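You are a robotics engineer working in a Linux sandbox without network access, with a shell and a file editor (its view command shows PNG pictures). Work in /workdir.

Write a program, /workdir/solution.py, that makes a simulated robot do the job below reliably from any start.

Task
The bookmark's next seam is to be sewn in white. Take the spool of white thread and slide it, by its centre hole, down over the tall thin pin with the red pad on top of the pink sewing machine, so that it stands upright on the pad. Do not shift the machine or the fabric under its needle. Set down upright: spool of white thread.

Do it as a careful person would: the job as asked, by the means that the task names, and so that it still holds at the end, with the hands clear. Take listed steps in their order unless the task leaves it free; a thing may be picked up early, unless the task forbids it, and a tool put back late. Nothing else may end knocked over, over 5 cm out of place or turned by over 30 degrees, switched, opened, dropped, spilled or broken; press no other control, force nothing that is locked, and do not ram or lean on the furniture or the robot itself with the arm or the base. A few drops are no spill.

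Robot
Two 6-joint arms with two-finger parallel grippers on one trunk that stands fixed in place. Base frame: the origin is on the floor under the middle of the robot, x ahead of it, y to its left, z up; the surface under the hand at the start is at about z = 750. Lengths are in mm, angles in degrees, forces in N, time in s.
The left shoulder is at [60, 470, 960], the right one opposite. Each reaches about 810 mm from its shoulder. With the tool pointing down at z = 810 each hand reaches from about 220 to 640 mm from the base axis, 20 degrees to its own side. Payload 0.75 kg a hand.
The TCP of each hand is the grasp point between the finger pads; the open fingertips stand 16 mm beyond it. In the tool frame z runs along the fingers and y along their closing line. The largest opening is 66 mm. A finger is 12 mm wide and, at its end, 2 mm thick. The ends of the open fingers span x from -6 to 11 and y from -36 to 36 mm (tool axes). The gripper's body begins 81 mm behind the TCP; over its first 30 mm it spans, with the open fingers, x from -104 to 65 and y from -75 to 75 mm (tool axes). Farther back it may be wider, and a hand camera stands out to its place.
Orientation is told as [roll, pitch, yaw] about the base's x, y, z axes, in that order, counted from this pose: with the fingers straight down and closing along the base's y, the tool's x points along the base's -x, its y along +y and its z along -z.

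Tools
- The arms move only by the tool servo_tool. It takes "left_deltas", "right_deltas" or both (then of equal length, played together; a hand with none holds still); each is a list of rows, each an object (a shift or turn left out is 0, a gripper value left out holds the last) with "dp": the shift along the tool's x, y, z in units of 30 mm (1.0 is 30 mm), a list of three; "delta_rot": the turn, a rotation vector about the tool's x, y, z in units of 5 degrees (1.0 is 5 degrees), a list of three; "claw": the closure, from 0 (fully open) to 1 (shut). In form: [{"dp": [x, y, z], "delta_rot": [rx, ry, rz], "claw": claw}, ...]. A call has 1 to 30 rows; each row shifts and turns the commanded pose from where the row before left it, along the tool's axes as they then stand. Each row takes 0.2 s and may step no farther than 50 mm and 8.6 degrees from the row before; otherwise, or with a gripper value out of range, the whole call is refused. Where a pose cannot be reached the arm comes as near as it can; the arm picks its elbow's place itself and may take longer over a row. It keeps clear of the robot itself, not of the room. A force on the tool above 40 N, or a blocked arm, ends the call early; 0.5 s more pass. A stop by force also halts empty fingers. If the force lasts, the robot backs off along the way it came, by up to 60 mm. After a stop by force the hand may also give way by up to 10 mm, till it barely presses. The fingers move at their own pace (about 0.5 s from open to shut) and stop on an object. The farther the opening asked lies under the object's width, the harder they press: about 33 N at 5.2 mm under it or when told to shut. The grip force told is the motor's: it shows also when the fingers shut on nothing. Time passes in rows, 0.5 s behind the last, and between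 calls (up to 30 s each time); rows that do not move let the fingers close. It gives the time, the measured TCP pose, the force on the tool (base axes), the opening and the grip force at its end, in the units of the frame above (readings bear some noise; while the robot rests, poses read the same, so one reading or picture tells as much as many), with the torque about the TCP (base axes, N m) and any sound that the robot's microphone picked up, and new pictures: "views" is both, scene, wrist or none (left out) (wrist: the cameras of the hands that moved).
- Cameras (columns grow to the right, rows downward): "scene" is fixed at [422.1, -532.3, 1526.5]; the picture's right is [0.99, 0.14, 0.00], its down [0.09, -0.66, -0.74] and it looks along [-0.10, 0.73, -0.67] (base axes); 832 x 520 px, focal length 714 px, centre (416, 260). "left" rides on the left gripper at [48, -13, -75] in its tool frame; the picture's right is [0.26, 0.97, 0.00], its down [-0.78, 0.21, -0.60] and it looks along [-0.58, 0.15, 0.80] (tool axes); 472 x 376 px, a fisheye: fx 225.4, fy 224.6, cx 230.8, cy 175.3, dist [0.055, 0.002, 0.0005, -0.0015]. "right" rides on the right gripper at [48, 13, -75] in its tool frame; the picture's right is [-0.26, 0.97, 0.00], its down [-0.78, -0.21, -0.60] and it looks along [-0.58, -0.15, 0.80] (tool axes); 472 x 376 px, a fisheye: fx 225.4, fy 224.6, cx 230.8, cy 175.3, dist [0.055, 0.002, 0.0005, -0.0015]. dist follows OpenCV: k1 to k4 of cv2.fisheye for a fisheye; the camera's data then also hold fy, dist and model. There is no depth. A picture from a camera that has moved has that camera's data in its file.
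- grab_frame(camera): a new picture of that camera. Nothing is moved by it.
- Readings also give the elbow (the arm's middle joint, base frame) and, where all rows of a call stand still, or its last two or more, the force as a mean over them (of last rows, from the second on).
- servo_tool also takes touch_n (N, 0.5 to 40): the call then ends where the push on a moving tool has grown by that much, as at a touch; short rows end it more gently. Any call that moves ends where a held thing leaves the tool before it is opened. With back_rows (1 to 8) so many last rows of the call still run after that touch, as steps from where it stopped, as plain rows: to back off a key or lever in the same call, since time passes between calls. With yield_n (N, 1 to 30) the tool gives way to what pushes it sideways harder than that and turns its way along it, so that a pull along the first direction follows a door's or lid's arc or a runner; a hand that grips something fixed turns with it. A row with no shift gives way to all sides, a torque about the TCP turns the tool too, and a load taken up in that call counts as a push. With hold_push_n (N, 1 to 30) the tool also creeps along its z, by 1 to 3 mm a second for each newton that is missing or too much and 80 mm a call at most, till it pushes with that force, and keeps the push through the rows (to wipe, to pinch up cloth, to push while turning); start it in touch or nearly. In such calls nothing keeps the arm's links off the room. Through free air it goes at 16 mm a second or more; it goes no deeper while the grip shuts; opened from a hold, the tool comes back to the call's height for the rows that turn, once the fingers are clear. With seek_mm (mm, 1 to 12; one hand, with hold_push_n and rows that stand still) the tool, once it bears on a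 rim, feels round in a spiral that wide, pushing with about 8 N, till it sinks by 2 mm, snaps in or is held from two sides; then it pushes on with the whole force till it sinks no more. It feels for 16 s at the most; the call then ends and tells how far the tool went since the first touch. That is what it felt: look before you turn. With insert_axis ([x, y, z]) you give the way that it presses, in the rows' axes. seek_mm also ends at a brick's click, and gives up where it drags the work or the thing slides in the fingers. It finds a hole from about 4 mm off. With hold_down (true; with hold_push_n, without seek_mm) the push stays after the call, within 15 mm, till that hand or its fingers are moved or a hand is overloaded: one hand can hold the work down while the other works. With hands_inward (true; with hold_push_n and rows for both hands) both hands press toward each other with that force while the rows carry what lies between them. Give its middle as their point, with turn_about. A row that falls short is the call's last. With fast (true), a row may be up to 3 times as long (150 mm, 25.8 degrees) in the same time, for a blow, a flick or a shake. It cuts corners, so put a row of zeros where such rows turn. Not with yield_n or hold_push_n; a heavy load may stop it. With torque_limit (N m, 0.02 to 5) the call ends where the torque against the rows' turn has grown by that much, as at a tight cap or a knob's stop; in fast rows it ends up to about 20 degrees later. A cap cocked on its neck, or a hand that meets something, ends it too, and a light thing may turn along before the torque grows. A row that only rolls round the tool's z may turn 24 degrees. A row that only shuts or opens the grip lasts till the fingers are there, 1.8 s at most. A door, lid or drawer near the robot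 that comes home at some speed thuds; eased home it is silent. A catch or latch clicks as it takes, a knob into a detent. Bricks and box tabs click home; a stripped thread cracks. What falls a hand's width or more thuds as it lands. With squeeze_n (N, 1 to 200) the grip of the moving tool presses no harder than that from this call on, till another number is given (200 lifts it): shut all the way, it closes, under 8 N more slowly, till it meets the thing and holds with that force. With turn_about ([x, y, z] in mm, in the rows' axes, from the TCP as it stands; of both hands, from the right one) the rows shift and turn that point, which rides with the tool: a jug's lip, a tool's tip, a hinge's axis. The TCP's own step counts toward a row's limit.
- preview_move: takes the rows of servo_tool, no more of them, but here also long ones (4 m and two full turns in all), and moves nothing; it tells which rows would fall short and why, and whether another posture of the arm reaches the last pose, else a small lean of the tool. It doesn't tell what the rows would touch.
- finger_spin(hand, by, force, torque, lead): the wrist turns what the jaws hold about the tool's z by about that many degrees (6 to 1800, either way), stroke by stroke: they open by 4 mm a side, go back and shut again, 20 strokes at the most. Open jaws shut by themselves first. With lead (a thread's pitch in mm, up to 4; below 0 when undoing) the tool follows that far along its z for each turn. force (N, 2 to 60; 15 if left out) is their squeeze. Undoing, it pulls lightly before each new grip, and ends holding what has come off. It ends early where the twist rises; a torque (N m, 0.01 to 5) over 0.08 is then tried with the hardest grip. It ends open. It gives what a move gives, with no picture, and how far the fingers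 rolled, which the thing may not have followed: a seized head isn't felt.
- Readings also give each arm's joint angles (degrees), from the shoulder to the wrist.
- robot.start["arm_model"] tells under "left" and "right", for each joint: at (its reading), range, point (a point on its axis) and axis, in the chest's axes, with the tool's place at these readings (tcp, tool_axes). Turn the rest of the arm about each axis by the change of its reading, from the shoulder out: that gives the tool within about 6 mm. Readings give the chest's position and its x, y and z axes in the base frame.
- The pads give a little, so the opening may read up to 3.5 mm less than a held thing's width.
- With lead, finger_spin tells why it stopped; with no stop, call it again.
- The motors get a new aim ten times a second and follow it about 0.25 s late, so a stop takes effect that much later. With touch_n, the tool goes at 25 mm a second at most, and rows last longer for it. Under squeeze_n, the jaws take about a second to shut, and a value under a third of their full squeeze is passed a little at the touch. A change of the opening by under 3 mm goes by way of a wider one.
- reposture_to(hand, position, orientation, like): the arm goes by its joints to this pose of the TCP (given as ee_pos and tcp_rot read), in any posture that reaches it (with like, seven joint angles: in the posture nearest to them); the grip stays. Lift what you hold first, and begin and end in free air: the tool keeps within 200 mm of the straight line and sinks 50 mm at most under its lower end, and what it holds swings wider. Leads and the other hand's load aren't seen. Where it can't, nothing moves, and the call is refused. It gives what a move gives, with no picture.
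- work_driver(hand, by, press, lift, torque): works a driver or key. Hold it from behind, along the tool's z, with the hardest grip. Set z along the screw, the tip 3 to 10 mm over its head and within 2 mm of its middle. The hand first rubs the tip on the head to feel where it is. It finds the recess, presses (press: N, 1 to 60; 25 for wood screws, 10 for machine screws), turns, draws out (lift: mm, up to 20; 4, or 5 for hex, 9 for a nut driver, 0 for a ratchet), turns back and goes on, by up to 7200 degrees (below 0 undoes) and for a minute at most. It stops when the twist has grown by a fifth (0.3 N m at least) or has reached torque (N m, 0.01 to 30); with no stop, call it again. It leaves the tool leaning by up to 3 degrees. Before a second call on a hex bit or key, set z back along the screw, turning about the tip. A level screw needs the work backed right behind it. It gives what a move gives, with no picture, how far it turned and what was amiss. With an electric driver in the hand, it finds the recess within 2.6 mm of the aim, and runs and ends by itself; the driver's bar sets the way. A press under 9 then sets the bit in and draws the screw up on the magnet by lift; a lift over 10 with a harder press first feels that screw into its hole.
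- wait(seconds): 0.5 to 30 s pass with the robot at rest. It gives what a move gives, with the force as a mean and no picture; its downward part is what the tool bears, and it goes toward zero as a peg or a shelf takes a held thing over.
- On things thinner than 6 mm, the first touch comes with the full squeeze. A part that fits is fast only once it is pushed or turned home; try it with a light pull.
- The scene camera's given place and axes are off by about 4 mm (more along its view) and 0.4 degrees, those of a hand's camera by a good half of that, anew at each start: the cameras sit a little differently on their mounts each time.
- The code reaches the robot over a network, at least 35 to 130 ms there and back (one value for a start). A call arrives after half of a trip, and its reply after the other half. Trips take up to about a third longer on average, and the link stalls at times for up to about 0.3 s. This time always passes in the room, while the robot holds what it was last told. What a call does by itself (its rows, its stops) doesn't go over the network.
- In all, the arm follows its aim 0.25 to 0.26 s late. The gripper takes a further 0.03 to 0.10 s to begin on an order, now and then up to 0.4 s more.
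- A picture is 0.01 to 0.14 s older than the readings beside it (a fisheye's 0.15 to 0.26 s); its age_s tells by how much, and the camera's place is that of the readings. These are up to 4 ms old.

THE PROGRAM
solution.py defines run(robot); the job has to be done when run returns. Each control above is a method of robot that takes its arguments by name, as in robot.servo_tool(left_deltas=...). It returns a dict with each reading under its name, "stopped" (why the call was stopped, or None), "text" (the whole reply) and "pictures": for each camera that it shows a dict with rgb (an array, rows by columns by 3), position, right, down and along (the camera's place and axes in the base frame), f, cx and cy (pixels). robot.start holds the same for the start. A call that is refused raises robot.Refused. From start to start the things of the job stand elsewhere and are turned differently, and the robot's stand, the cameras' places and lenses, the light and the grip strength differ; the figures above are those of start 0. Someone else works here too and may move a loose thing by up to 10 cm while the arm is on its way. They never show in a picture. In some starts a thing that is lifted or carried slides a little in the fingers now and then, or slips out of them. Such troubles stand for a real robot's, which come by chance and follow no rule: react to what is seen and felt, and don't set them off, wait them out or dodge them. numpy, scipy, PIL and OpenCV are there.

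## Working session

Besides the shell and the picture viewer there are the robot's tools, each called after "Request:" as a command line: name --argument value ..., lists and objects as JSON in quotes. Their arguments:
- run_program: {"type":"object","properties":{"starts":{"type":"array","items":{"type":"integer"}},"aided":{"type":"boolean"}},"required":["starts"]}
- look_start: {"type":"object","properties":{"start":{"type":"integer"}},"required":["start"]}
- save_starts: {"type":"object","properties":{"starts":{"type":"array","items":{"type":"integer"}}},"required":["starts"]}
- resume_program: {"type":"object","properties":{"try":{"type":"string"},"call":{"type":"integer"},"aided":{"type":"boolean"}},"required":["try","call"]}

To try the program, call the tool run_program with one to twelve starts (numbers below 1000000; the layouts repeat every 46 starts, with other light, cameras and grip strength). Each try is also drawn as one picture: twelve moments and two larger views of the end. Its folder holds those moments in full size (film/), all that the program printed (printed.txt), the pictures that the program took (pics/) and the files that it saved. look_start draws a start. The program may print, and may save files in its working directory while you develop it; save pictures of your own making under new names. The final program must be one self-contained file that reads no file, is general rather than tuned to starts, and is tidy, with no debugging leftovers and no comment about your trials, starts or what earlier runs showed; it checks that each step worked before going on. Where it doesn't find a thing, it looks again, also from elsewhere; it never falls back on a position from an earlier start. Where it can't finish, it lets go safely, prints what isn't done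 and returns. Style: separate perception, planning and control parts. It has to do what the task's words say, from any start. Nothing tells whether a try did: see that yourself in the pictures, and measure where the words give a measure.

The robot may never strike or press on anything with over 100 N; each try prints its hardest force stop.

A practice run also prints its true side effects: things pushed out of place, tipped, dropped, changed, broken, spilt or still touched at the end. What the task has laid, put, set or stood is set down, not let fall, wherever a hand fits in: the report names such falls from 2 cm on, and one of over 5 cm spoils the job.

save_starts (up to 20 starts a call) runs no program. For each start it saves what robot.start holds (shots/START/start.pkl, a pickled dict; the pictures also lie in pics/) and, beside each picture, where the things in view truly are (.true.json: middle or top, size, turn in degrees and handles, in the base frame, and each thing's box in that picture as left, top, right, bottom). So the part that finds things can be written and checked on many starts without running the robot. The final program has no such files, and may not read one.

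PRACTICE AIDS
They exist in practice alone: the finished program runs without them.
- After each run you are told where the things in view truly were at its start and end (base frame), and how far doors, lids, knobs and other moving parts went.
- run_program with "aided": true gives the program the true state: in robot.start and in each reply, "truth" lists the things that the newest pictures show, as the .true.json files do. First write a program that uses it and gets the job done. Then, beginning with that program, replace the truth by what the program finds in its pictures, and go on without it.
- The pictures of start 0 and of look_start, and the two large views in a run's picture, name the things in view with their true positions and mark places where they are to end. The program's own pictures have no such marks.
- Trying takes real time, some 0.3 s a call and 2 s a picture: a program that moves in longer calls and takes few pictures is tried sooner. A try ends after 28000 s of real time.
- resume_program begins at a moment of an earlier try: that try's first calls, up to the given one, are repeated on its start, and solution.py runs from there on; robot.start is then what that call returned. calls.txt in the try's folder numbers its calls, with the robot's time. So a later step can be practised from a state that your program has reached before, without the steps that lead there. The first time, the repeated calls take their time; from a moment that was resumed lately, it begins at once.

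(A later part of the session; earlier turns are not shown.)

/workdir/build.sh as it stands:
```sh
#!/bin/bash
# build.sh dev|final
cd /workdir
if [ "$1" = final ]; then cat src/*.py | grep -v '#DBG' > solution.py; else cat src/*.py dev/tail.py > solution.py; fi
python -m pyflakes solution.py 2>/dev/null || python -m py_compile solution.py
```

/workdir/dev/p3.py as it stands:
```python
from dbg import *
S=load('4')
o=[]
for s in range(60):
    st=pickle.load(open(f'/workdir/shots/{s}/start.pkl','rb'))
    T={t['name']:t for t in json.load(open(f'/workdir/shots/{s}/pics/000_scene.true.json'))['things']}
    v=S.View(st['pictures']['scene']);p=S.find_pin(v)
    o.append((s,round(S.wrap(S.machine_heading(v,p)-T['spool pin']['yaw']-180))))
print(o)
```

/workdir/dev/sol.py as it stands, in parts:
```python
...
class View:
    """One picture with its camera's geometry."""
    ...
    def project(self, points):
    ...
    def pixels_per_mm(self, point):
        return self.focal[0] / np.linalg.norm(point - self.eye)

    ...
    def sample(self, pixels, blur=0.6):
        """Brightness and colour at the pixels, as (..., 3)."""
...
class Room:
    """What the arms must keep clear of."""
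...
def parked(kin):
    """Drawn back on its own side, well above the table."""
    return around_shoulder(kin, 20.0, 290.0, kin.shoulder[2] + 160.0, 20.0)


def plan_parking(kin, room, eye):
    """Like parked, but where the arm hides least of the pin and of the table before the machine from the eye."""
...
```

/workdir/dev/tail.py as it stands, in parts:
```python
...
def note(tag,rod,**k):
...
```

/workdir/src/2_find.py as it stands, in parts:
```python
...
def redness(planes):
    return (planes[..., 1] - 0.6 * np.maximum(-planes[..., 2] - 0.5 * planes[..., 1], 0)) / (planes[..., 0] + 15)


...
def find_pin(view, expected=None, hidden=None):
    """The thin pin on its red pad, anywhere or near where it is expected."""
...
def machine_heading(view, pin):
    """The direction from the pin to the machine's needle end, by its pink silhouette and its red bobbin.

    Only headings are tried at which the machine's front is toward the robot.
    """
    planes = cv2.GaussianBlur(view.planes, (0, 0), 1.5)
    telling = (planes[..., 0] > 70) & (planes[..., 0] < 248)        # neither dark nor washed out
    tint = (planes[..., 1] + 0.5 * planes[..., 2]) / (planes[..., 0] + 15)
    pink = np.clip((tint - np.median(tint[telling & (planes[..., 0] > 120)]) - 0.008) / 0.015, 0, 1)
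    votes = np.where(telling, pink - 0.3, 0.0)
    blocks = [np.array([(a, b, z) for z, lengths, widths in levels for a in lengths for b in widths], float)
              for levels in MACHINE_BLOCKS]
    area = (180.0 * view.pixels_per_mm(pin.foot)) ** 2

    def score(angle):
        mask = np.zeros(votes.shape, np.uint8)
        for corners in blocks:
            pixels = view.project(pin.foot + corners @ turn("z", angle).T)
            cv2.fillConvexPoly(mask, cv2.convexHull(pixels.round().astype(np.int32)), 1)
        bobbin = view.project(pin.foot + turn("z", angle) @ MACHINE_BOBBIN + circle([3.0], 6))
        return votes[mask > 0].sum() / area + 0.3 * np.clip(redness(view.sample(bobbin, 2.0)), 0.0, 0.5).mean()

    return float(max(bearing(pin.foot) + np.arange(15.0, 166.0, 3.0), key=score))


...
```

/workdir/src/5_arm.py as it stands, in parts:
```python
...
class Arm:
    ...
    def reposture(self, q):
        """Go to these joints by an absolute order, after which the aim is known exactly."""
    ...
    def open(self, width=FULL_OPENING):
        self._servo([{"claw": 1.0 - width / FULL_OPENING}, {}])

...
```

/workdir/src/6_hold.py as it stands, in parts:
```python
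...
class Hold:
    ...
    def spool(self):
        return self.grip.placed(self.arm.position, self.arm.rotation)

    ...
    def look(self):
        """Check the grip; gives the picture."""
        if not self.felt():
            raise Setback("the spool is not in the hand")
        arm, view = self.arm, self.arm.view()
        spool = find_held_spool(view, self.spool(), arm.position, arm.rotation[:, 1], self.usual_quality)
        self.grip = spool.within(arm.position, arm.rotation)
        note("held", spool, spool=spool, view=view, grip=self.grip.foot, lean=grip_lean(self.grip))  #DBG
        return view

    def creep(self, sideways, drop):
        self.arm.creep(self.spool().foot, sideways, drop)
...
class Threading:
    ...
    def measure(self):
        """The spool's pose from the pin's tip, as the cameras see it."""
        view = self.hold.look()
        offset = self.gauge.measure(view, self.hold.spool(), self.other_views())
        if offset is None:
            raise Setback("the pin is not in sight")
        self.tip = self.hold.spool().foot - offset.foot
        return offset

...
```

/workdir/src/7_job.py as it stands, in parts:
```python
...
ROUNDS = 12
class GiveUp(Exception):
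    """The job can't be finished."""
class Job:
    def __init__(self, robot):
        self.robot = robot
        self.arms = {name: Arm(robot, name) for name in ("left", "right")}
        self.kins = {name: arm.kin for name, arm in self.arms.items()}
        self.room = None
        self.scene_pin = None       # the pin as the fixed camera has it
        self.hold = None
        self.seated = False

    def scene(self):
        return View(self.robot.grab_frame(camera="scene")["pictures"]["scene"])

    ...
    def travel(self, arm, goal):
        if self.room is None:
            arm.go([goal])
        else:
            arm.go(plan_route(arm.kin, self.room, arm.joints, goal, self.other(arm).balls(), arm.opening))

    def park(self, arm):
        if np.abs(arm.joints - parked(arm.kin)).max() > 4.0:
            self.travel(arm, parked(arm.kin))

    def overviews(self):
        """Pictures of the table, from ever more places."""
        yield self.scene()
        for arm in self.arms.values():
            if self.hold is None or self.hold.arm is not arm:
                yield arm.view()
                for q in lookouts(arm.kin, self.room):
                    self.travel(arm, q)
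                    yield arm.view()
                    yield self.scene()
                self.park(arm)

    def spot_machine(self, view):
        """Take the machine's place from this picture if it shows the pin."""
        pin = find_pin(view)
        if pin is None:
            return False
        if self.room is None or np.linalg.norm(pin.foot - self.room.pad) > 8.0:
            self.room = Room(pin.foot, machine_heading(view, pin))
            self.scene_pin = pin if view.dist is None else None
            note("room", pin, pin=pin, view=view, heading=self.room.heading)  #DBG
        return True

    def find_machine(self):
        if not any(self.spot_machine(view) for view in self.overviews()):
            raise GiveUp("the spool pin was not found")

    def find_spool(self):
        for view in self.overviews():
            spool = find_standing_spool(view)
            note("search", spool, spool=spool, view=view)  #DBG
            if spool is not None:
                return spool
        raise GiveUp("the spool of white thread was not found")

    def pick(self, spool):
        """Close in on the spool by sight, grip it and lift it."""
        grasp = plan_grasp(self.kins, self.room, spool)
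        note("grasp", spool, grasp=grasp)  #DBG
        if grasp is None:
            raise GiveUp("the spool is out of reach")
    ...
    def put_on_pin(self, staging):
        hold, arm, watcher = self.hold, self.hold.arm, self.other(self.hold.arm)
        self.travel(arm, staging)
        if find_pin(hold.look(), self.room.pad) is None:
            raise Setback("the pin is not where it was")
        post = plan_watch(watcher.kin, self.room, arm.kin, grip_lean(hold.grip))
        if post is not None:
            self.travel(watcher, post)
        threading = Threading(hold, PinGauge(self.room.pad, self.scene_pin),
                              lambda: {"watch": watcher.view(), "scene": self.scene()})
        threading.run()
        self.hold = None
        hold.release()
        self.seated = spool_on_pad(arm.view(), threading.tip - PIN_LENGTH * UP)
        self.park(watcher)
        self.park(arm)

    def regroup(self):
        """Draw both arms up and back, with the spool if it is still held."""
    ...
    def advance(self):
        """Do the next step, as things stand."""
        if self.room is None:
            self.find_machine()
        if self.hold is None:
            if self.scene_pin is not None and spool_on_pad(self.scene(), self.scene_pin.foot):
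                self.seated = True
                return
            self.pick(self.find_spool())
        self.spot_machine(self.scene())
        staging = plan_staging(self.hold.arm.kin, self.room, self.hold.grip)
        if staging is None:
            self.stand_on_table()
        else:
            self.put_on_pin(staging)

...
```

View /workdir/view/p4.png

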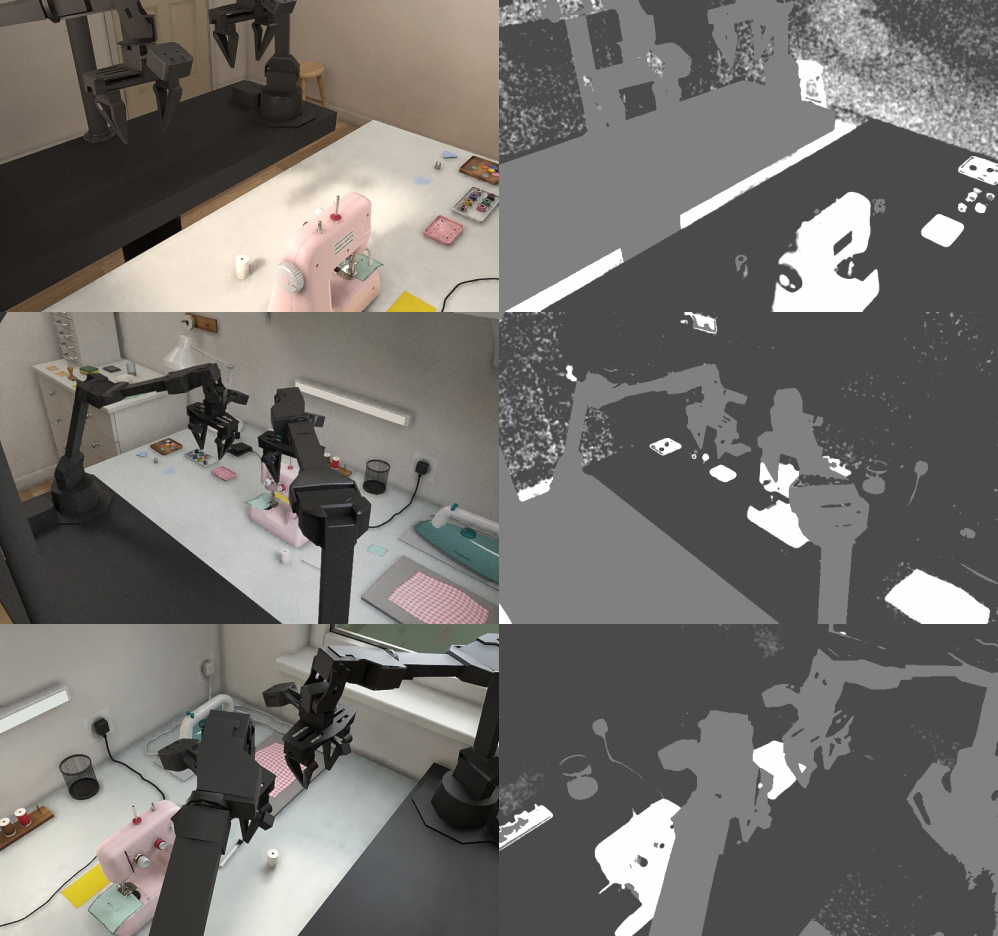

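```bash
cd /workdir && python - <<'EOF'
p='src/2_find.py';s=open(p).read()
s=s.replace('''    area = (180.0 * view.pixels_per_mm(pin.foot)) ** 2
''','''    scale = view.pixels_per_mm(pin.foot)
''').replace('''        return votes[mask > 0].sum() / area + 0.3 * np.clip(redness(view.sample(bobbin, 2.0)), 0.0, 0.5).mean()
''','''        off_pad = np.linalg.norm(bobbin - view.project(pin.foot), axis=1) > 15.0 * scale
        red = np.mean(np.clip(redness(view.sample(bobbin, 2.0)), 0.0, 0.5) * off_pad)
        return votes[mask > 0].sum() / (180.0 * scale) ** 2 + 0.15 * red
''')
open(p,'w').write(s)

p='src/6_hold.py';s=open(p).read()
s=s.replace('''"""Check the grip; gives the picture."""''','''"""Check the grip; gives the picture and the spool in it."""''').replace('''        return view

    def creep''','''        return view, spool

    def creep''').replace('''        view = self.hold.look()
        offset = self.gauge.measure(view, self.hold.spool(), self.other_views())''','''        offset = self.gauge.measure(*self.hold.look(), self.other_views())''')
open(p,'w').write(s)

p='src/7_job.py';s=open(p).read()
s=s.replace('''        self.room = None
        self.scene_pin''','''        self.parking = {name: parked(kin) for name, kin in self.kins.items()}
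        self.room = None
        self.scene_pin''')
s=s.replace('''        if np.abs(arm.joints - parked(arm.kin)).max() > 4.0:
            self.travel(arm, parked(arm.kin))''','''        if np.abs(arm.joints - self.parking[arm.name]).max() > 4.0:
            self.travel(arm, self.parking[arm.name])''')
old=s[s.index("    def spot_machine("):s.index("    def find_spool(")]
new='''    def spot_machine(self, view):
        """Take the machine's place from this picture, if it shows the pin beyond doubt."""
        pin = find_pin(view)
        if pin is None or pin.quality < 0.47:
            return False
        self.room = Room(pin.foot, machine_heading(view, pin))
        self.scene_pin = pin if view.dist is None else None
        note("room", pin, pin=pin, view=view, heading=self.room.heading)  #DBG
        return True

    def survey(self):
        """Find the machine, and park the arms so that they leave it and the table in view."""
        first = View(self.robot.start["pictures"]["scene"])
        if self.spot_machine(first):
            self.parking = {name: plan_parking(kin, self.room, first.eye) for name, kin in self.kins.items()}
        for name, arm in self.arms.items():
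            arm.reposture(self.parking[name])
        if not any(self.spot_machine(view) or self.room is not None for view in self.overviews()):
            raise GiveUp("the spool pin was not found")

    def follow_machine(self):
        """Notice if the machine has been moved."""
        view = self.scene()
        pin = find_pin(view)
        if pin is not None and np.linalg.norm(pin.foot - self.room.pad) > 8.0:
            self.spot_machine(view)

'''
s=s.replace(old,new)
s=s.replace('''        if self.room is None:
            self.find_machine()
        if self.hold is None:''','''        if self.hold is None:''').replace("        self.spot_machine(self.scene())\n        staging","        self.follow_machine()\n        staging")
s=s.replace('''        for arm in self.arms.values():
            arm.reposture(parked(arm.kin))
        troubled = False
        for _ in range(ROUNDS):
            try:
                if troubled:
                    self.regroup()
                troubled = False
''','''        troubled = surveyed = False
        for _ in range(ROUNDS):
            try:
                if troubled:
                    self.regroup()
                    troubled = False
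                if not surveyed:
                    self.survey()
                    surveyed = True
''')
s=s.replace("find_pin(hold.look(), self.room.pad)","find_pin(hold.look()[0], self.room.pad)")
open(p,'w').write(s)
EOF
cd dev && python p3.py; cd ..; ./build.sh dev; for s in 11 35 36; do grep -v ' arm ' runs/010_start$s/out.txt | cut -c1-200 | grep -v lower; done | head -80
```

```text
[(0, 1), (1, -2), (2, 1), (3, 0), (4, 1), (5, 0), (6, -1), (7, -2), (8, 1), (9, -3), (10, -1), (11, -2), (12, 0), (13, -1), (14, 2), (15, -3), (16, 0), (17, -2), (18, -2), (19, 3), (20, 2), (21, 3), (22, 0), (23, 1), (24, 0), (25, 1), (26, -3), (27, 3), (28, 1), (29, -1), (30, 0), (31, -2), (32, -2), (33, 0), (34, -2), (35, 1), (36, 0), (37, 0), (38, 1), (39, -1), (40, 0), (41, -2), (42, 0), (43, 0), (44, -2), (45, 1), (46, 0), (47, 0), (48, -1), (49, 0), (50, -2), (51, 6), (52, 1), (53, 1), (54, 0), (55, -2), (56, 1), (57, -2), (58, -2), (59, 0)]
MACHINE ([514.0, 79.0, 879.0], -90.0, 0)
[3|3] room [524.51  60.31 967.68] lean[-0.09  0.12] sd[0.86 3.05 2.65 0.3  0.36] pin.q=0.69 heading=87.56
[4|3] on pad [523.24  59.34 965.4 ] lean[ 3.22 -4.63] sd[0.75 1.89 1.67 0.88 1.34] spool.q=0.15 miss=2.71 red=0.56
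[5|3] search [224.64 -90.06 749.75] lean[ 0.06 -0.11] sd[1.86 1.74 2.81 0.35 0.35] spool.q=0.89
[5|3] grasp [224.64 -90.06 749.75] lean[ 0.06 -0.11] sd[1.86 1.74 2.81 0.35 0.35] grasp=Grasp(hand='right', lean=-15.0, azimuth=np.float64(-15.0), opening=66.0)
[8|12] look [225.65 -85.35 749.98] lean[ 0.23 -0.92] sd[0.39 0.22 2.09 0.61 0.39] spool.q=0.88 TRUE ([225.0, -91.0, 771.0], 0)
[10|14] near [224.72 -86.53 749.1 ] lean[-0.65 -0.12] sd[0.32 0.17 1.17 0.51 0.3 ] spool.q=0.60 miss=[-20.18   3.81 -81.5 ] TRUE ([225.0, -91.0, 771.0], 0)
[12|16] near [223.82 -86.31 747.67] lean[-1.2  -0.81] sd[0.16 0.17 0.7  0.28 0.29] spool.q=0.53 miss=[ -9.03   1.73 -41.14] TRUE ([225.0, -91.0, 771.0], 0)
[14|18] near [223.29 -86.87 747.75] lean[-1.53 -1.11] sd[0.16 0.15 0.27 0.23 0.24] spool.q=0.48 miss=[-0.5  -1.98  1.03] TRUE ([225.0, -91.0, 771.0], 0)
[17|22] held [224.37 -86.22 786.99] lean[-1.74 -0.21] sd[0.12 0.13 0.24 0.19 0.21] spool.q=0.56 grip=[-8.21  0.68 22.46] lean=-16.43 TRUE ([226.0, -90.0, 810.0], 0)
[20|29] held [ 342.85 -365.93 1104.85] lean[-32.24 -12.41] sd[0.22 0.15 0.22 0.23 0.23] spool.q=0.45 grip=[-7.84  1.01 22.47] lean=-16.38 TRUE ([333.0, -371.0, 1121.0], 36)
[21|29] relay above=(array([ 66.62,  50.17,  60.51, -17.32,  71.21, -77.36]), array([327.13,   8.67, 750.  ])) spots=[(np.float64(0.6), array([387.,   6.])), (np.float64(0.4), array([357.,   7.])), (n
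[24|40] held [327.26   5.09 785.73] lean[0.   0.43] sd[0.16 0.15 0.25 0.26 0.24] spool.q=0.43 grip=[-7.38  1.2  22.28] lean=-15.88 TRUE ([328.0, 3.0, 807.0], 2)
[50|73] on pad [521.77  57.75 964.57] lean[ 4.8 -1.9] sd[0.63 1.9  1.66 0.76 1.39] spool.q=0.17 miss=5.10 red=0.55
[51|73] search [330.87   9.09 750.42] lean[-0.1  -0.06] sd[1.43 2.14 2.82 0.35 0.36] spool.q=0.87
[51|73] grasp [330.87   9.09 750.42] lean[-0.1  -0.06] sd[1.43 2.14 2.82 0.35 0.36] grasp=Grasp(hand='left', lean=50.0, azimuth=np.float64(-59.59145912755784), opening=66.0)
[54|81] look [328.13   9.85 746.92] lean[-0.03 -1.08] sd[0.56 0.8  0.64 0.54 0.66] spool.q=0.87 TRUE ([329.0, 9.0, 771.0], 0)
[56|84] near [329.34   9.16 748.09] lean[-0.21 -0.63] sd[0.36 0.48 0.33 0.46 0.55] spool.q=0.56 miss=[ 28.25 -46.42 -55.01] TRUE ([329.0, 9.0, 771.0], 0)
[58|86] near [330.06   8.43 747.57] lean[ 1.45 -2.71] sd[0.26 0.33 0.19 0.41 0.48] spool.q=0.53 miss=[ 17.21 -24.7  -27.67] TRUE ([329.0, 9.0, 771.0], 0)
[60|88] near [329.77   9.32 748.43] lean[ 1.19 -2.12] sd[0.19 0.23 0.12 0.59 0.69] spool.q=0.56 miss=[0.51 2.16 0.71] TRUE ([329.0, 9.0, 771.0], 0)
[63|92] held [332.12  10.82 788.78] lean[ 0.72 -0.36] sd[0.16 0.18 0.11 0.52 0.64] spool.q=0.62 grip=[20.4   0.69 13.54] lean=50.48 TRUE ([332.0, 11.0, 811.0], 1)
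[66|99] held [ 489.8    92.1  1027.54] lean[0.31 0.48] sd[0.2  0.15 0.11 0.66 0.47] spool.q=0.53 grip=[20.42  0.26 13.4 ] lean=50.22 TRUE ([488.0, 94.0, 1049.0], 0)
[68|105] held [ 491.09   91.56 1028.91] lean[0.34 0.44] sd[0.22 0.16 0.11 0.67 0.48] spool.q=0.48 grip=[18.52  0.72 13.55] lean=50.27 TRUE ([490.0, 93.0, 1050.0], 1)
real 113s cpu 16s
MACHINE ([514.0, 29.0, 879.0], -90.0, 0)
[3|3] room [517.93   5.73 962.53] lean[0.18 0.05] sd[1.41 0.34 3.91 0.32 0.28] pin.q=0.66 heading=90.63
[4|3] on pad [520.49   9.14 959.36] lean[8.44 4.28] sd[0.88 0.33 2.29 0.74 0.54] spool.q=0.34 miss=5.32 red=0.81
[5|3] search [204.61 -75.83 751.84] lean[-0.07  0.2 ] sd[2.17 0.58 3.32 0.38 0.34] spool.q=0.87
[5|3] grasp [204.61 -75.83 751.84] lean[-0.07  0.2 ] sd[2.17 0.58 3.32 0.38 0.34] grasp=Grasp(hand='right', lean=30.0, azimuth=np.float64(-180.0), opening=66.0)
[8|13] look [209.85 -66.45 747.27] lean[-1.68 -0.28] sd[0.81 0.25 1.02 0.66 0.43] spool.q=0.88 TRUE ([203.0, -70.0, 771.0], 0)
[10|15] near [208.13 -67.18 747.14] lean[-1.5   0.03] sd[0.49 0.17 0.5  0.49 0.32] spool.q=0.66 miss=[-37.35  -1.37 -70.17] TRUE ([203.0, -70.0, 771.0], 0)
[12|17] near [206.4  -67.3  746.84] lean[-1.1  -0.14] sd[0.36 0.14 0.27 0.42 0.27] spool.q=0.62 miss=[-19.1   -0.36 -35.67] TRUE ([203.0, -70.0, 771.0], 0)
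[14|19] near [204.62 -67.81 746.63] lean[-1.29 -0.17] sd[0.24 0.11 0.1  0.31 0.22] spool.q=0.62 miss=[-2.76  0.41 -0.08] TRUE ([203.0, -70.0, 771.0], 0)
[16|21] near [204.68 -67.75 746.88] lean[-1.33 -0.19] sd[0.25 0.12 0.1  0.3  0.21] spool.q=0.63 miss=[0.17 0.26 1.17] TRUE ([203.0, -70.0, 771.0], 0)
[19|25] held [206.12 -67.51 785.87] lean[-1.9   0.03] sd[0.17 0.09 0.09 0.3  0.18] spool.q=0.73 grip=[14.06 -0.3  20.57] lean=31.61 TRUE ([204.0, -70.0, 810.0], 0)
[22|33] held [ 323.67 -372.33 1098.78] lean[8.76 3.15] sd[0.18 0.1  0.14 0.3  0.2 ] spool.q=0.62 grip=[13.77  0.39 23.77] lean=30.35 TRUE ([330.0, -372.0, 1116.0], 10)
[23|33] relay above=(array([ 60.05,  31.01, 101.26,   0.41,  17.38,  -0.26]), array([323.11, -11.43, 750.  ])) spots=[(np.float64(10.8), array([384., -56.])), (np.float64(0.8), array([354., -56.])), (
[25|42] held [320.67 -11.23 780.22] lean[ 0.02 -1.17] sd[0.19 0.18 0.13 0.26 0.28] spool.q=0.56 grip=[13.92  0.31 26.58] lean=28.90 TRUE ([326.0, -14.0, 800.0], 1)
[51|74] on pad [516.79   8.35 961.44] lean[ 3.62 -2.97] sd[0.88 0.39 2.3  0.74 0.62] spool.q=0.22 miss=2.93 red=0.81
[52|74] search [325.7  -17.76 749.83] lean[-0.05  0.28] sd[1.78 0.4  3.52 0.37 0.34] spool.q=0.82
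[52|74] grasp [325.7  -17.76 749.83] lean[-0.05  0.28] sd[1.78 0.4  3.52 0.37 0.34] grasp=Grasp(hand='left', lean=50.0, azimuth=np.float64(-61.426723438094974), opening=66.0)
[55|82] look [321.96 -14.39 754.1 ] lean[-0.44  0.68] sd[0.53 0.81 0.57 0.52 0.64] spool.q=0.89 TRUE ([326.0, -12.0, 771.0], 0)
[57|84] near [325.39 -15.   753.48] lean[-1.25  1.77] sd[0.4  0.59 0.33 0.4  0.51] spool.q=0.61 miss=[ 26.23 -45.79 -57.64] TRUE ([326.0, -12.0, 771.0], 0)
[59|86] near [323.3  -11.92 753.91] lean[-0.66  1.16] sd[0.23 0.31 0.15 0.34 0.4 ] spool.q=0.57 miss=[ 11.51 -21.9  -27.49] TRUE ([326.0, -12.0, 771.0], 0)
[61|88] near [322.91 -10.84 752.41] lean[-0.42  0.3 ] sd[0.16 0.21 0.15 0.53 0.68] spool.q=0.52 miss=[-1.88  1.1  -1.09] TRUE ([326.0, -12.0, 771.0], 0)
[64|92] held [321.8  -10.43 793.32] lean[-0.28  1.22] sd[0.14 0.17 0.15 0.49 0.73] spool.q=0.56 grip=[21.27 -1.47 15.24] lean=48.70 TRUE ([326.0, -11.0, 811.0], 0)
[67|100] held [ 486.57   37.43 1019.01] lean[-1.16  2.99] sd[0.22 0.21 0.1  0.44 0.39] spool.q=0.44 grip=[21.1  -1.59 19.29] lean=45.26 TRUE ([490.0, 39.0, 1037.0], 1)
[69|107] held [ 487.91   37.1  1019.96] lean[-0.68  2.09] sd[0.17 0.17 0.16 0.63 0.52] spool.q=0.47 grip=[19.6  -0.87 19.54] lean=46.23 TRUE ([491.0, 39.0, 1038.0], 2)
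real 113s cpu 17s
MACHINE ([455.0, -272.0, 879.0], -135.0, 0)
[3|3] room [ 446.49 -295.36  967.08] lean[ 0.   -0.04] sd[2.29 0.59 3.77 0.35 0.32] pin.q=0.71 heading=44.51
[4|3] on pad [ 445.54 -299.1   967.44] lean[2.35 4.28] sd[1.42 0.57 2.13 1.22 0.86] spool.q=0.21 miss=4.12 red=0.72
[5|3] search [ 234.46 -111.28  749.64] lean[0.03 0.33] sd[2.39 0.37 3.36 0.38 0.36] spool.q=0.88
[5|3] grasp [ 234.46 -111.28  749.64] lean[0.03 0.33] sd[2.39 0.37 3.36 0.38 0.36] grasp=Grasp(hand='right', lean=-15.0, azimuth=np.float64(15.0), opening=66.0)
[8|11] look [225.96 -88.34 753.25] lean[-0.19  0.51] sd[0.32 0.33 1.92 0.51 0.53] spool.q=0.86 TRUE ([233.0, -106.0, 771.0], 0)
[10|14] near [226.74 -89.54 750.9 ] lean[-1.42 -3.62] sd[0.22 0.23 1.05 0.37 0.39] spool.q=0.70 miss=[-17.11  -7.58 -80.16] TRUE ([233.0, -106.0, 771.0], 0)
[12|16] near [226.5  -92.17 749.71] lean[ 1.06 -4.6 ] sd[0.19 0.19 0.56 0.3  0.31] spool.q=0.51 miss=[ -7.62  -5.36 -40.47] TRUE ([233.0, -106.0, 771.0], 0)
[14|18] near [228.22 -95.82 749.77] lean[ 1.   -3.88] sd[0.13 0.13 0.26 0.21 0.21] spool.q=0.52 miss=[ 1.17 -1.59 -0.59] TRUE ([233.0, -106.0, 771.0], 0)
[17|22] held [229.72 -93.81 790.98] lean[-0.13 -1.58] sd[0.14 0.12 0.27 0.22 0.2 ] spool.q=0.49 grip=[-7.85  0.9  23.92] lean=-15.05 TRUE ([235.0, -103.0, 812.0], 3)
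[20|29] held [ 342.54 -367.18 1107.13] lean[-31.29 -12.69] sd[0.23 0.14 0.23 0.29 0.22] spool.q=0.43 grip=[-7.4   0.81 23.97] lean=-14.88 TRUE ([333.0, -378.0, 1122.0], 34)
[21|29] relay above=(array([50.77, 36.95, 85.41,  0.42, 72.56,  5.74]), array([ 331.17, -135.28,  750.  ])) spots=[(np.float64(17.4), array([ 309., -241.])), (inf, array([ 288., -220.])), (inf, array(
[23|40] held [ 328.16 -134.83  784.18] lean[ 0.25 -0.18] sd[0.15 0.12 0.26 0.23 0.2 ] spool.q=0.46 grip=[-7.66  0.76 23.84] lean=-14.95 TRUE ([334.0, -142.0, 808.0], 4)
[44|68] on pad [ 446.21 -299.22  967.2 ] lean[1.21 4.55] sd[1.4  0.53 2.13 1.18 0.81] spool.q=0.24 miss=4.17 red=0.72
[45|68] search [ 336.29 -147.51  749.65] lean[0.05 0.18] sd[2.16 0.32 3.55 0.38 0.37] spool.q=0.72
[45|68] grasp [ 336.29 -147.51  749.65] lean[0.05 0.18] sd[2.16 0.32 3.55 0.38 0.37] grasp=Grasp(hand='right', lean=50.0, azimuth=np.float64(49.410489413252186), opening=66.0)
[48|76] look [ 344.07 -145.13  762.34] lean[-1.13 -2.88] sd[0.74 0.71 0.61 0.66 0.63] spool.q=0.83 TRUE ([335.0, -142.0, 771.0], 0)
[50|79] near [ 344.69 -145.03  760.98] lean[-1.19 -2.5 ] sd[0.43 0.43 0.37 0.5  0.5 ] spool.q=0.61 miss=[ 33.85  41.73 -56.95] TRUE ([335.0, -142.0, 771.0], 0)
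[52|81] near [ 344.56 -145.51  759.46] lean[-1.49 -2.3 ] sd[0.27 0.26 0.17 0.39 0.38] spool.q=0.67 miss=[ 16.59  20.55 -29.47] TRUE ([335.0, -142.0, 771.0], 0)
[54|83] near [ 343.38 -145.96  758.22] lean[-1.37 -2.28] sd[0.19 0.17 0.14 0.56 0.5 ] spool.q=0.63 miss=[-0.95  0.01 -0.81] TRUE ([335.0, -142.0, 771.0], 0)
[57|87] held [ 344.99 -146.66  799.17] lean[-1.34 -2.49] sd[0.15 0.13 0.13 0.53 0.48] spool.q=0.71 grip=[20.2   0.48 16.58] lean=47.34 TRUE ([338.0, -143.0, 812.0], 0)
[60|94] held [ 404.84 -312.13 1030.35] lean[-0.05 -0.18] sd[0.21 0.11 0.14 0.71 0.3 ] spool.q=0.55 grip=[20.21  0.68 16.34] lean=47.58 TRUE ([406.0, -312.0, 1045.0], 3)
[63|105] held [ 403.76 -312.92 1029.96] lean[-0.06 -0.33] sd[0.2  0.11 0.13 0.69 0.29] spool.q=0.59 grip=[21.38  0.4  15.63] lean=47.51 TRUE ([405.0, -313.0, 1044.0], 3)
real 112s cpu 16s
```

Request:
run_program --starts '[0,5,35,42]' --aided true

```text
start 0: the program ran to its end; ended at 117 s after 86 calls; force stops 0; side effects: none; picture: runs/011_start0/film.png
truly, at the start (base frame, mm): spool of white thread middle [372.0, -13.0, 771.0], turned -79.0 degrees; spool pin top [522.0, 10.0, 969.0], turned -90.0 degrees; thread tension knob middle [466.0, 50.0, 924.0], turned to 135.0 degrees (shut 0.0, open 270.0); sewing light button middle [485.0, -42.0, 930.0], slid to -0.0 (shut 0.0, open 2.0); bobbin winder spindle middle [522.0, -32.0, 974.0], turned to -0.0 degrees (shut 0.0, open 360.0); speed switch middle [478.0, -51.0, 905.0], slid to 0.0 (shut 0.0, open 10.0); spindle cap middle [467.0, 1.0, 925.0], turned -90.0 degrees; top thread bobbin middle [475.0, 1.0, 924.0], turned -90.0 degrees; handwheel middle [516.0, -93.0, 908.0], turned to -0.0 degrees (shut 0.0, open 360.0); start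 and stop button middle [471.0, -50.0, 854.0], slid to -0.0 (shut 0.0, open 2.0); presser foot lever middle [558.0, 77.0, 859.0], turned to -0.0 degrees (shut 0.0, open 75.0); bobbin cover middle [484.0, 80.0, 802.0], slid to 0.0 (shut 0.0, open 34.0); presser foot middle [525.0, 79.0, 820.0], slid to 0.5 (shut 0.0, open 7.0); dotted fabric piece middle [511.0, 114.0, 802.0], its own corners [[467.0, 155.0, 795.0], [467.0, 73.0, 804.0], [555.0, 73.0, 804.0], [554.0, 154.0, 790.0]], 96% lying open; sewing machine middle [514.0, 29.0, 879.0], turned -90.0 degrees; lint brush middle [441.0, -166.0, 754.0], turned -82.0 degrees
truly, at the end (base frame, mm): spool of white thread middle [522.0, 10.0, 990.0], turned -71.0 degrees; spool pin top [522.0, 10.0, 969.0], turned -90.0 degrees; thread take-up lever middle [488.0, 67.0, 941.0], turned to 0.3 degrees (shut 0.0, open 60.0); thread tension knob middle [466.0, 50.0, 924.0], turned to 135.0 degrees (shut 0.0, open 270.0); handwheel middle [516.0, -93.0, 908.0], turned to -0.0 degrees (shut 0.0, open 360.0); sewing light button middle [485.0, -42.0, 930.0], slid to -0.0 (shut 0.0, open 2.0); speed switch middle [478.0, -51.0, 905.0], slid to 0.0 (shut 0.0, open 10.0); bobbin winder spindle middle [522.0, -32.0, 974.0], turned to -0.0 degrees (shut 0.0, open 360.0); spindle cap middle [467.0, 1.0, 925.0], turned -90.0 degrees; top thread bobbin middle [475.0, 1.0, 924.0], turned -90.0 degrees; pin dish middle [580.0, 380.0, 756.0], turned -90.0 degrees
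truly, parts that move: thread tension knob turns from 0 (shut) to 270 (open) degrees: 135 at the start, 135 to 135 on the way, 135 at the end; sewing light button slides from 0 (shut) to 2 (open) mm: -0 at the start, -0 to -0 on the way, -0 at the end; bobbin winder spindle turns from 0 (shut) to 360 (open) degrees: -0 at the start, -0 to -0 on the way, -0 at the end; speed switch slides from 0 (shut) to 10 (open) mm: 0 at the start, 0 to 0 on the way, 0 at the end; handwheel turns from 0 (shut) to 360 (open) degrees: -0 at the start, -0 to -0 on the way, -0 at the end; start and stop button slides from 0 (shut) to 2 (open) mm: -0 at the start, -0 to -0 on the way, -0 at the end; presser foot lever turns from 0 (shut) to 75 (open) degrees: -0 at the start, -0 to -0 on the way, -0 at the end; bobbin cover slides from 0 (shut) to 34 (open) mm: 0 at the start, 0 to 0 on the way, 0 at the end
Trying again: the spool is no longer where it was
Done: the spool of white thread stands on the pad, over the pin.

start 5: the program ran to its end; ended at 131 s after 96 calls; force stops 0; side effects: none; picture: runs/011_start5/film.png
truly, at the start (base frame, mm): spool of white thread middle [392.0, -92.0, 771.0], turned 54.0 degrees; spool pin top [522.0, 10.0, 969.0], turned -90.0 degrees; thread tension knob middle [466.0, 50.0, 924.0], turned to 135.0 degrees (shut 0.0, open 270.0); spindle cap middle [467.0, 1.0, 925.0], turned -90.0 degrees; sewing light button middle [485.0, -42.0, 930.0], slid to -0.0 (shut 0.0, open 2.0); top thread bobbin middle [475.0, 1.0, 924.0], turned -90.0 degrees; speed switch middle [478.0, -51.0, 905.0], slid to 0.0 (shut 0.0, open 10.0); bobbin winder spindle middle [522.0, -32.0, 974.0], turned to -0.0 degrees (shut 0.0,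 open 360.0); handwheel middle [516.0, -93.0, 908.0], turned to -0.0 degrees (shut 0.0, open 360.0); start and stop button middle [471.0, -50.0, 854.0], slid to -0.0 (shut 0.0, open 2.0); bobbin cover middle [484.0, 80.0, 802.0], slid to 0.0 (shut 0.0, open 34.0); sewing machine middle [514.0, 29.0, 879.0], turned -90.0 degrees; presser foot middle [525.0, 79.0, 820.0], slid to 0.5 (shut 0.0, open 7.0); dotted fabric piece middle [511.0, 114.0, 802.0], its own corners [[467.0, 155.0, 795.0], [467.0, 73.0, 804.0], [555.0, 73.0, 804.0], [554.0, 154.0, 790.0]], 96% lying open; lint brush middle [441.0, -166.0, 754.0], turned -82.0 degrees
truly, at the end (base frame, mm): spool of white thread middle [522.0, 8.0, 990.0], turned 37.0 degrees; spool pin top [523.0, 9.0, 969.0], turned -91.0 degrees; sewing light button middle [485.0, -42.0, 930.0], slid to -0.0 (shut 0.0, open 2.0); speed switch middle [478.0, -51.0, 905.0], slid to 0.0 (shut 0.0, open 10.0); handwheel middle [515.0, -94.0, 908.0], turned to 0.0 degrees (shut 0.0, open 360.0); bobbin winder spindle middle [522.0, -33.0, 974.0], turned to 0.0 degrees (shut 0.0, open 360.0); spindle cap middle [467.0, 1.0, 925.0], turned -91.0 degrees; thread take-up lever middle [490.0, 67.0, 941.0], turned to 0.3 degrees (shut 0.0, open 60.0); top thread bobbin middle [476.0, 0.0, 924.0], turned -91.0 degrees; thread tension knob middle [468.0, 50.0, 924.0], turned to 135.0 degrees (shut 0.0, open 270.0); start and stop button middle [471.0, -50.0, 854.0], slid to -0.0 (shut 0.0, open 2.0); lint brush middle [441.0, -166.0, 754.0], turned -82.0 degrees; pin dish middle [580.0, 380.0, 756.0], turned -90.0 degrees; needle bar middle [522.0, 78.0, 854.0], slid to 0.2 (shut 0.0, open 15.0); yellow-headed pin middle [509.0, 119.0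, 805.0], turned -89.0 degrees
truly, parts that move: thread tension knob turns from 0 (shut) to 270 (open) degrees: 135 at the start, 135 to 135 on the way, 135 at the end; sewing light button slides from 0 (shut) to 2 (open) mm: -0 at the start, -0 to -0 on the way, -0 at the end; speed switch slides from 0 (shut) to 10 (open) mm: 0 at the start, 0 to 0 on the way, 0 at the end; bobbin winder spindle turns from 0 (shut) to 360 (open) degrees: -0 at the start, -0 to -0 on the way, 0 at the end; handwheel turns from 0 (shut) to 360 (open) degrees: -0 at the start, -0 to -0 on the way, 0 at the end; start and stop button slides from 0 (shut) to 2 (open) mm: -0 at the start, -0 to -0 on the way, -0 at the end; bobbin cover slides from 0 (shut) to 34 (open) mm: 0 at the start, 0 to 0 on the way, 0 at the end; presser foot slides from 0 (shut) to 7 (open) mm: 0.5 at the start, 0.5 to 0.5 on the way, 0.5 at the end
Trying again: the spool is no longer where it was
Done: the spool of white thread stands on the pad, over the pin.

start 35: the program ran to its end; ended at 189 s after 135 calls; force stops 0; side effects: none; picture: runs/011_start35/film.png
truly, at the start (base frame, mm): spool of white thread middle [203.0, -70.0, 771.0], turned -101.0 degrees; spool pin top [522.0, 10.0, 969.0], turned -90.0 degrees; thread tension knob middle [466.0, 50.0, 924.0], turned to 135.0 degrees (shut 0.0, open 270.0); spindle cap middle [467.0, 1.0, 925.0], turned -90.0 degrees; top thread bobbin middle [475.0, 1.0, 924.0], turned -90.0 degrees; sewing light button middle [485.0, -42.0, 930.0], slid to -0.0 (shut 0.0, open 2.0); bobbin winder spindle middle [522.0, -32.0, 974.0], turned to -0.0 degrees (shut 0.0, open 360.0); handwheel middle [516.0, -93.0, 908.0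], turned to -0.0 degrees (shut 0.0, open 360.0); start and stop button middle [471.0, -50.0, 854.0], slid to -0.0 (shut 0.0, open 2.0); sewing machine middle [514.0, 29.0, 879.0], turned -90.0 degrees; bobbin cover middle [485.0, 80.0, 802.0], slid to 0.0 (shut 0.0, open 34.0); presser foot middle [525.0, 79.0, 820.0], slid to 0.5 (shut 0.0, open 7.0); dotted fabric piece middle [511.0, 114.0, 802.0], its own corners [[467.0, 155.0, 795.0], [467.0, 73.0, 804.0], [555.0, 73.0, 804.0], [555.0, 154.0, 790.0]], 96% lying open; lint brush middle [441.0, -166.0, 754.0], turned -82.0 degrees
truly, at the end (base frame, mm): spool of white thread middle [523.0, 10.0, 990.0], turned 148.0 degrees; spool pin top [522.0, 10.0, 969.0], turned -90.0 degrees; thread take-up lever middle [488.0, 67.0, 942.0], turned to 0.1 degrees (shut 0.0, open 60.0); handwheel middle [516.0, -93.0, 908.0], turned to 0.0 degrees (shut 0.0, open 360.0); thread tension knob middle [466.0, 50.0, 924.0], turned to 135.0 degrees (shut 0.0, open 270.0); sewing light button middle [485.0, -42.0, 930.0], slid to -0.0 (shut 0.0, open 2.0); speed switch middle [478.0, -51.0, 905.0], slid to 0.0 (shut 0.0, open 10.0); bobbin winder spindle middle [522.0, -32.0, 974.0], turned to 0.0 degrees (shut 0.0, open 360.0); checked cotton middle [545.0, -475.0, 764.0], its own corners [[462.0, -372.0, 768.0], [459.0, -566.0, 763.0], [616.0, -573.0, 763.0], [619.0, -379.0, 764.0]], 100% lying open; wool pressing mat middle [540.0, -470.0, 756.0], turned -90.0 degrees; lint brush middle [441.0, -166.0, 754.0], turned -82.0 degrees; start and stop button middle [471.0, -50.0, 854.0], slid to -0.0 (shut 0.0, open 2.0); needle bar middle [520.0, 79.0, 854.0], slid to 0.0 (shut 0.0, open 15.0); spindle cap middle [467.0, 1.0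, 925.0], turned -90.0 degrees; top thread bobbin middle [475.0, 1.0, 924.0], turned -90.0 degrees; pin dish middle [580.0, 380.0, 756.0], turned -90.0 degrees
truly, parts that move: thread tension knob turns from 0 (shut) to 270 (open) degrees: 135 at the start, 135 to 135 on the way, 135 at the end; sewing light button slides from 0 (shut) to 2 (open) mm: -0 at the start, -0 to -0 on the way, -0 at the end; bobbin winder spindle turns from 0 (shut) to 360 (open) degrees: -0 at the start, -0 to -0 on the way, 0 at the end; handwheel turns from 0 (shut) to 360 (open) degrees: -0 at the start, -0 to -0 on the way, 0 at the end; start and stop button slides from 0 (shut) to 2 (open) mm: -0 at the start, -0 to -0 on the way, -0 at the end; bobbin cover slides from 0 (shut) to 34 (open) mm: 0 at the start, 0 to 0 on the way, 0 at the end; presser foot slides from 0 (shut) to 7 (open) mm: 0.5 at the start, 0.5 to 0.6 on the way, 0.5 at the end; needle bar slides from 0 (shut) to 15 (open) mm: 0.1 at the start, 0 to 0.1 on the way, 0 at the end
Trying again: the spool is no longer where it was
Done: the spool of white thread stands on the pad, over the pin.

start 42: the program ran to its end; ended at 255 s after 248 calls; force stops 0; side effects: none; picture: runs/011_start42/film.png
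truly, at the start (base frame, mm): spool of white thread middle [276.0, -158.0, 771.0], turned 18.0 degrees; spool pin top [482.0, -327.0, 969.0], turned -135.0 degrees; bobbin winder spindle middle [453.0, -356.0, 974.0], turned to -0.0 degrees (shut 0.0, open 360.0); handwheel middle [405.0, -395.0, 908.0], turned to -0.0 degrees (shut 0.0, open 360.0); spindle cap middle [437.0, -294.0, 925.0], turned -135.0 degrees; top thread bobbin middle [442.0, -300.0, 924.0], turned -135.0 degrees; thread tension knob middle [471.0, -259.0, 924.0], turned to 135.0 degrees (shut 0.0, open 270.0); start and stop button middle [404.0, -333.0, 854.0], slid to -0.0 (shut 0.0, open 2.0); sewing machine middle [490.0, -308.0, 879.0], turned -135.0 degrees; lint brush middle [300.0, -394.0, 754.0], turned -127.0 degrees; needle bar middle [529.0, -277.0, 854.0], slid to 0.1 (shut 0.0, open 15.0); presser foot lever middle [556.0, -305.0, 859.0], turned to -0.0 degrees (shut 0.0, open 75.0); presser foot middle [533.0, -280.0, 820.0], slid to 0.5 (shut 0.0, open 7.0); bobbin cover middle [505.0, -251.0, 802.0], slid to 0.0 (shut 0.0, open 34.0)
truly, at the end (base frame, mm): spool of white thread middle [483.0, -331.0, 990.0], turned -62.0 degrees; spool pin top [482.0, -330.0, 969.0], turned -137.0 degrees; bobbin winder spindle middle [451.0, -359.0, 974.0], turned to 0.0 degrees (shut 0.0, open 360.0); sewing light button middle [419.0, -338.0, 930.0], slid to -0.0 (shut 0.0, open 2.0); handwheel middle [402.0, -396.0, 908.0], turned to 0.0 degrees (shut 0.0, open 360.0); speed switch middle [408.0, -340.0, 905.0], slid to 0.0 (shut 0.0, open 10.0); spindle cap middle [438.0, -296.0, 925.0], turned -137.0 degrees; top thread bobbin middle [443.0, -302.0, 924.0], turned -137.0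 degrees; thread tension knob middle [473.0, -262.0, 924.0], turned to 135.0 degrees (shut 0.0, open 270.0); start and stop button middle [404.0, -334.0, 854.0], slid to -0.0 (shut 0.0, open 2.0); sewing machine middle [491.0, -312.0, 879.0], turned -137.0 degrees; needle bar middle [531.0, -282.0, 854.0], slid to 0.4 (shut 0.0, open 15.0); presser foot lever middle [556.0, -311.0, 859.0], turned to -0.0 degrees (shut 0.0, open 75.0); lint brush middle [300.0, -394.0, 754.0], turned -127.0 degrees; presser foot middle [535.0, -286.0, 820.0], slid to 0.5 (shut 0.0, open 7.0); bobbin cover middle [508.0, -255.0, 802.0], slid to 0.0 (shut 0.0, open 34.0)
truly, parts that move: bobbin winder spindle turns from 0 (shut) to 360 (open) degrees: -0 at the start, -0 to -0 on the way, 0 at the end; handwheel turns from 0 (shut) to 360 (open) degrees: -0 at the start, -0 to -0 on the way, 0 at the end; thread tension knob turns from 0 (shut) to 270 (open) degrees: 135 at the start, 135 to 135 on the way, 135 at the end; start and stop button slides from 0 (shut) to 2 (open) mm: -0 at the start, -0 to -0 on the way, -0 at the end; needle bar slides from 0 (shut) to 15 (open) mm: 0.1 at the start, -0.1 to 0.6 on the way, 0.4 at the end; presser foot lever turns from 0 (shut) to 75 (open) degrees: -0 at the start, -0 to -0 on the way, -0 at the end; presser foot slides from 0 (shut) to 7 (open) mm: 0.5 at the start, 0.4 to 0.6 on the way, 0.5 at the end; bobbin cover slides from 0 (shut) to 34 (open) mm: 0 at the start, 0 to 0 on the way, 0 at the end
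Done: the spool of white thread stands on the pad, over the pin.
```

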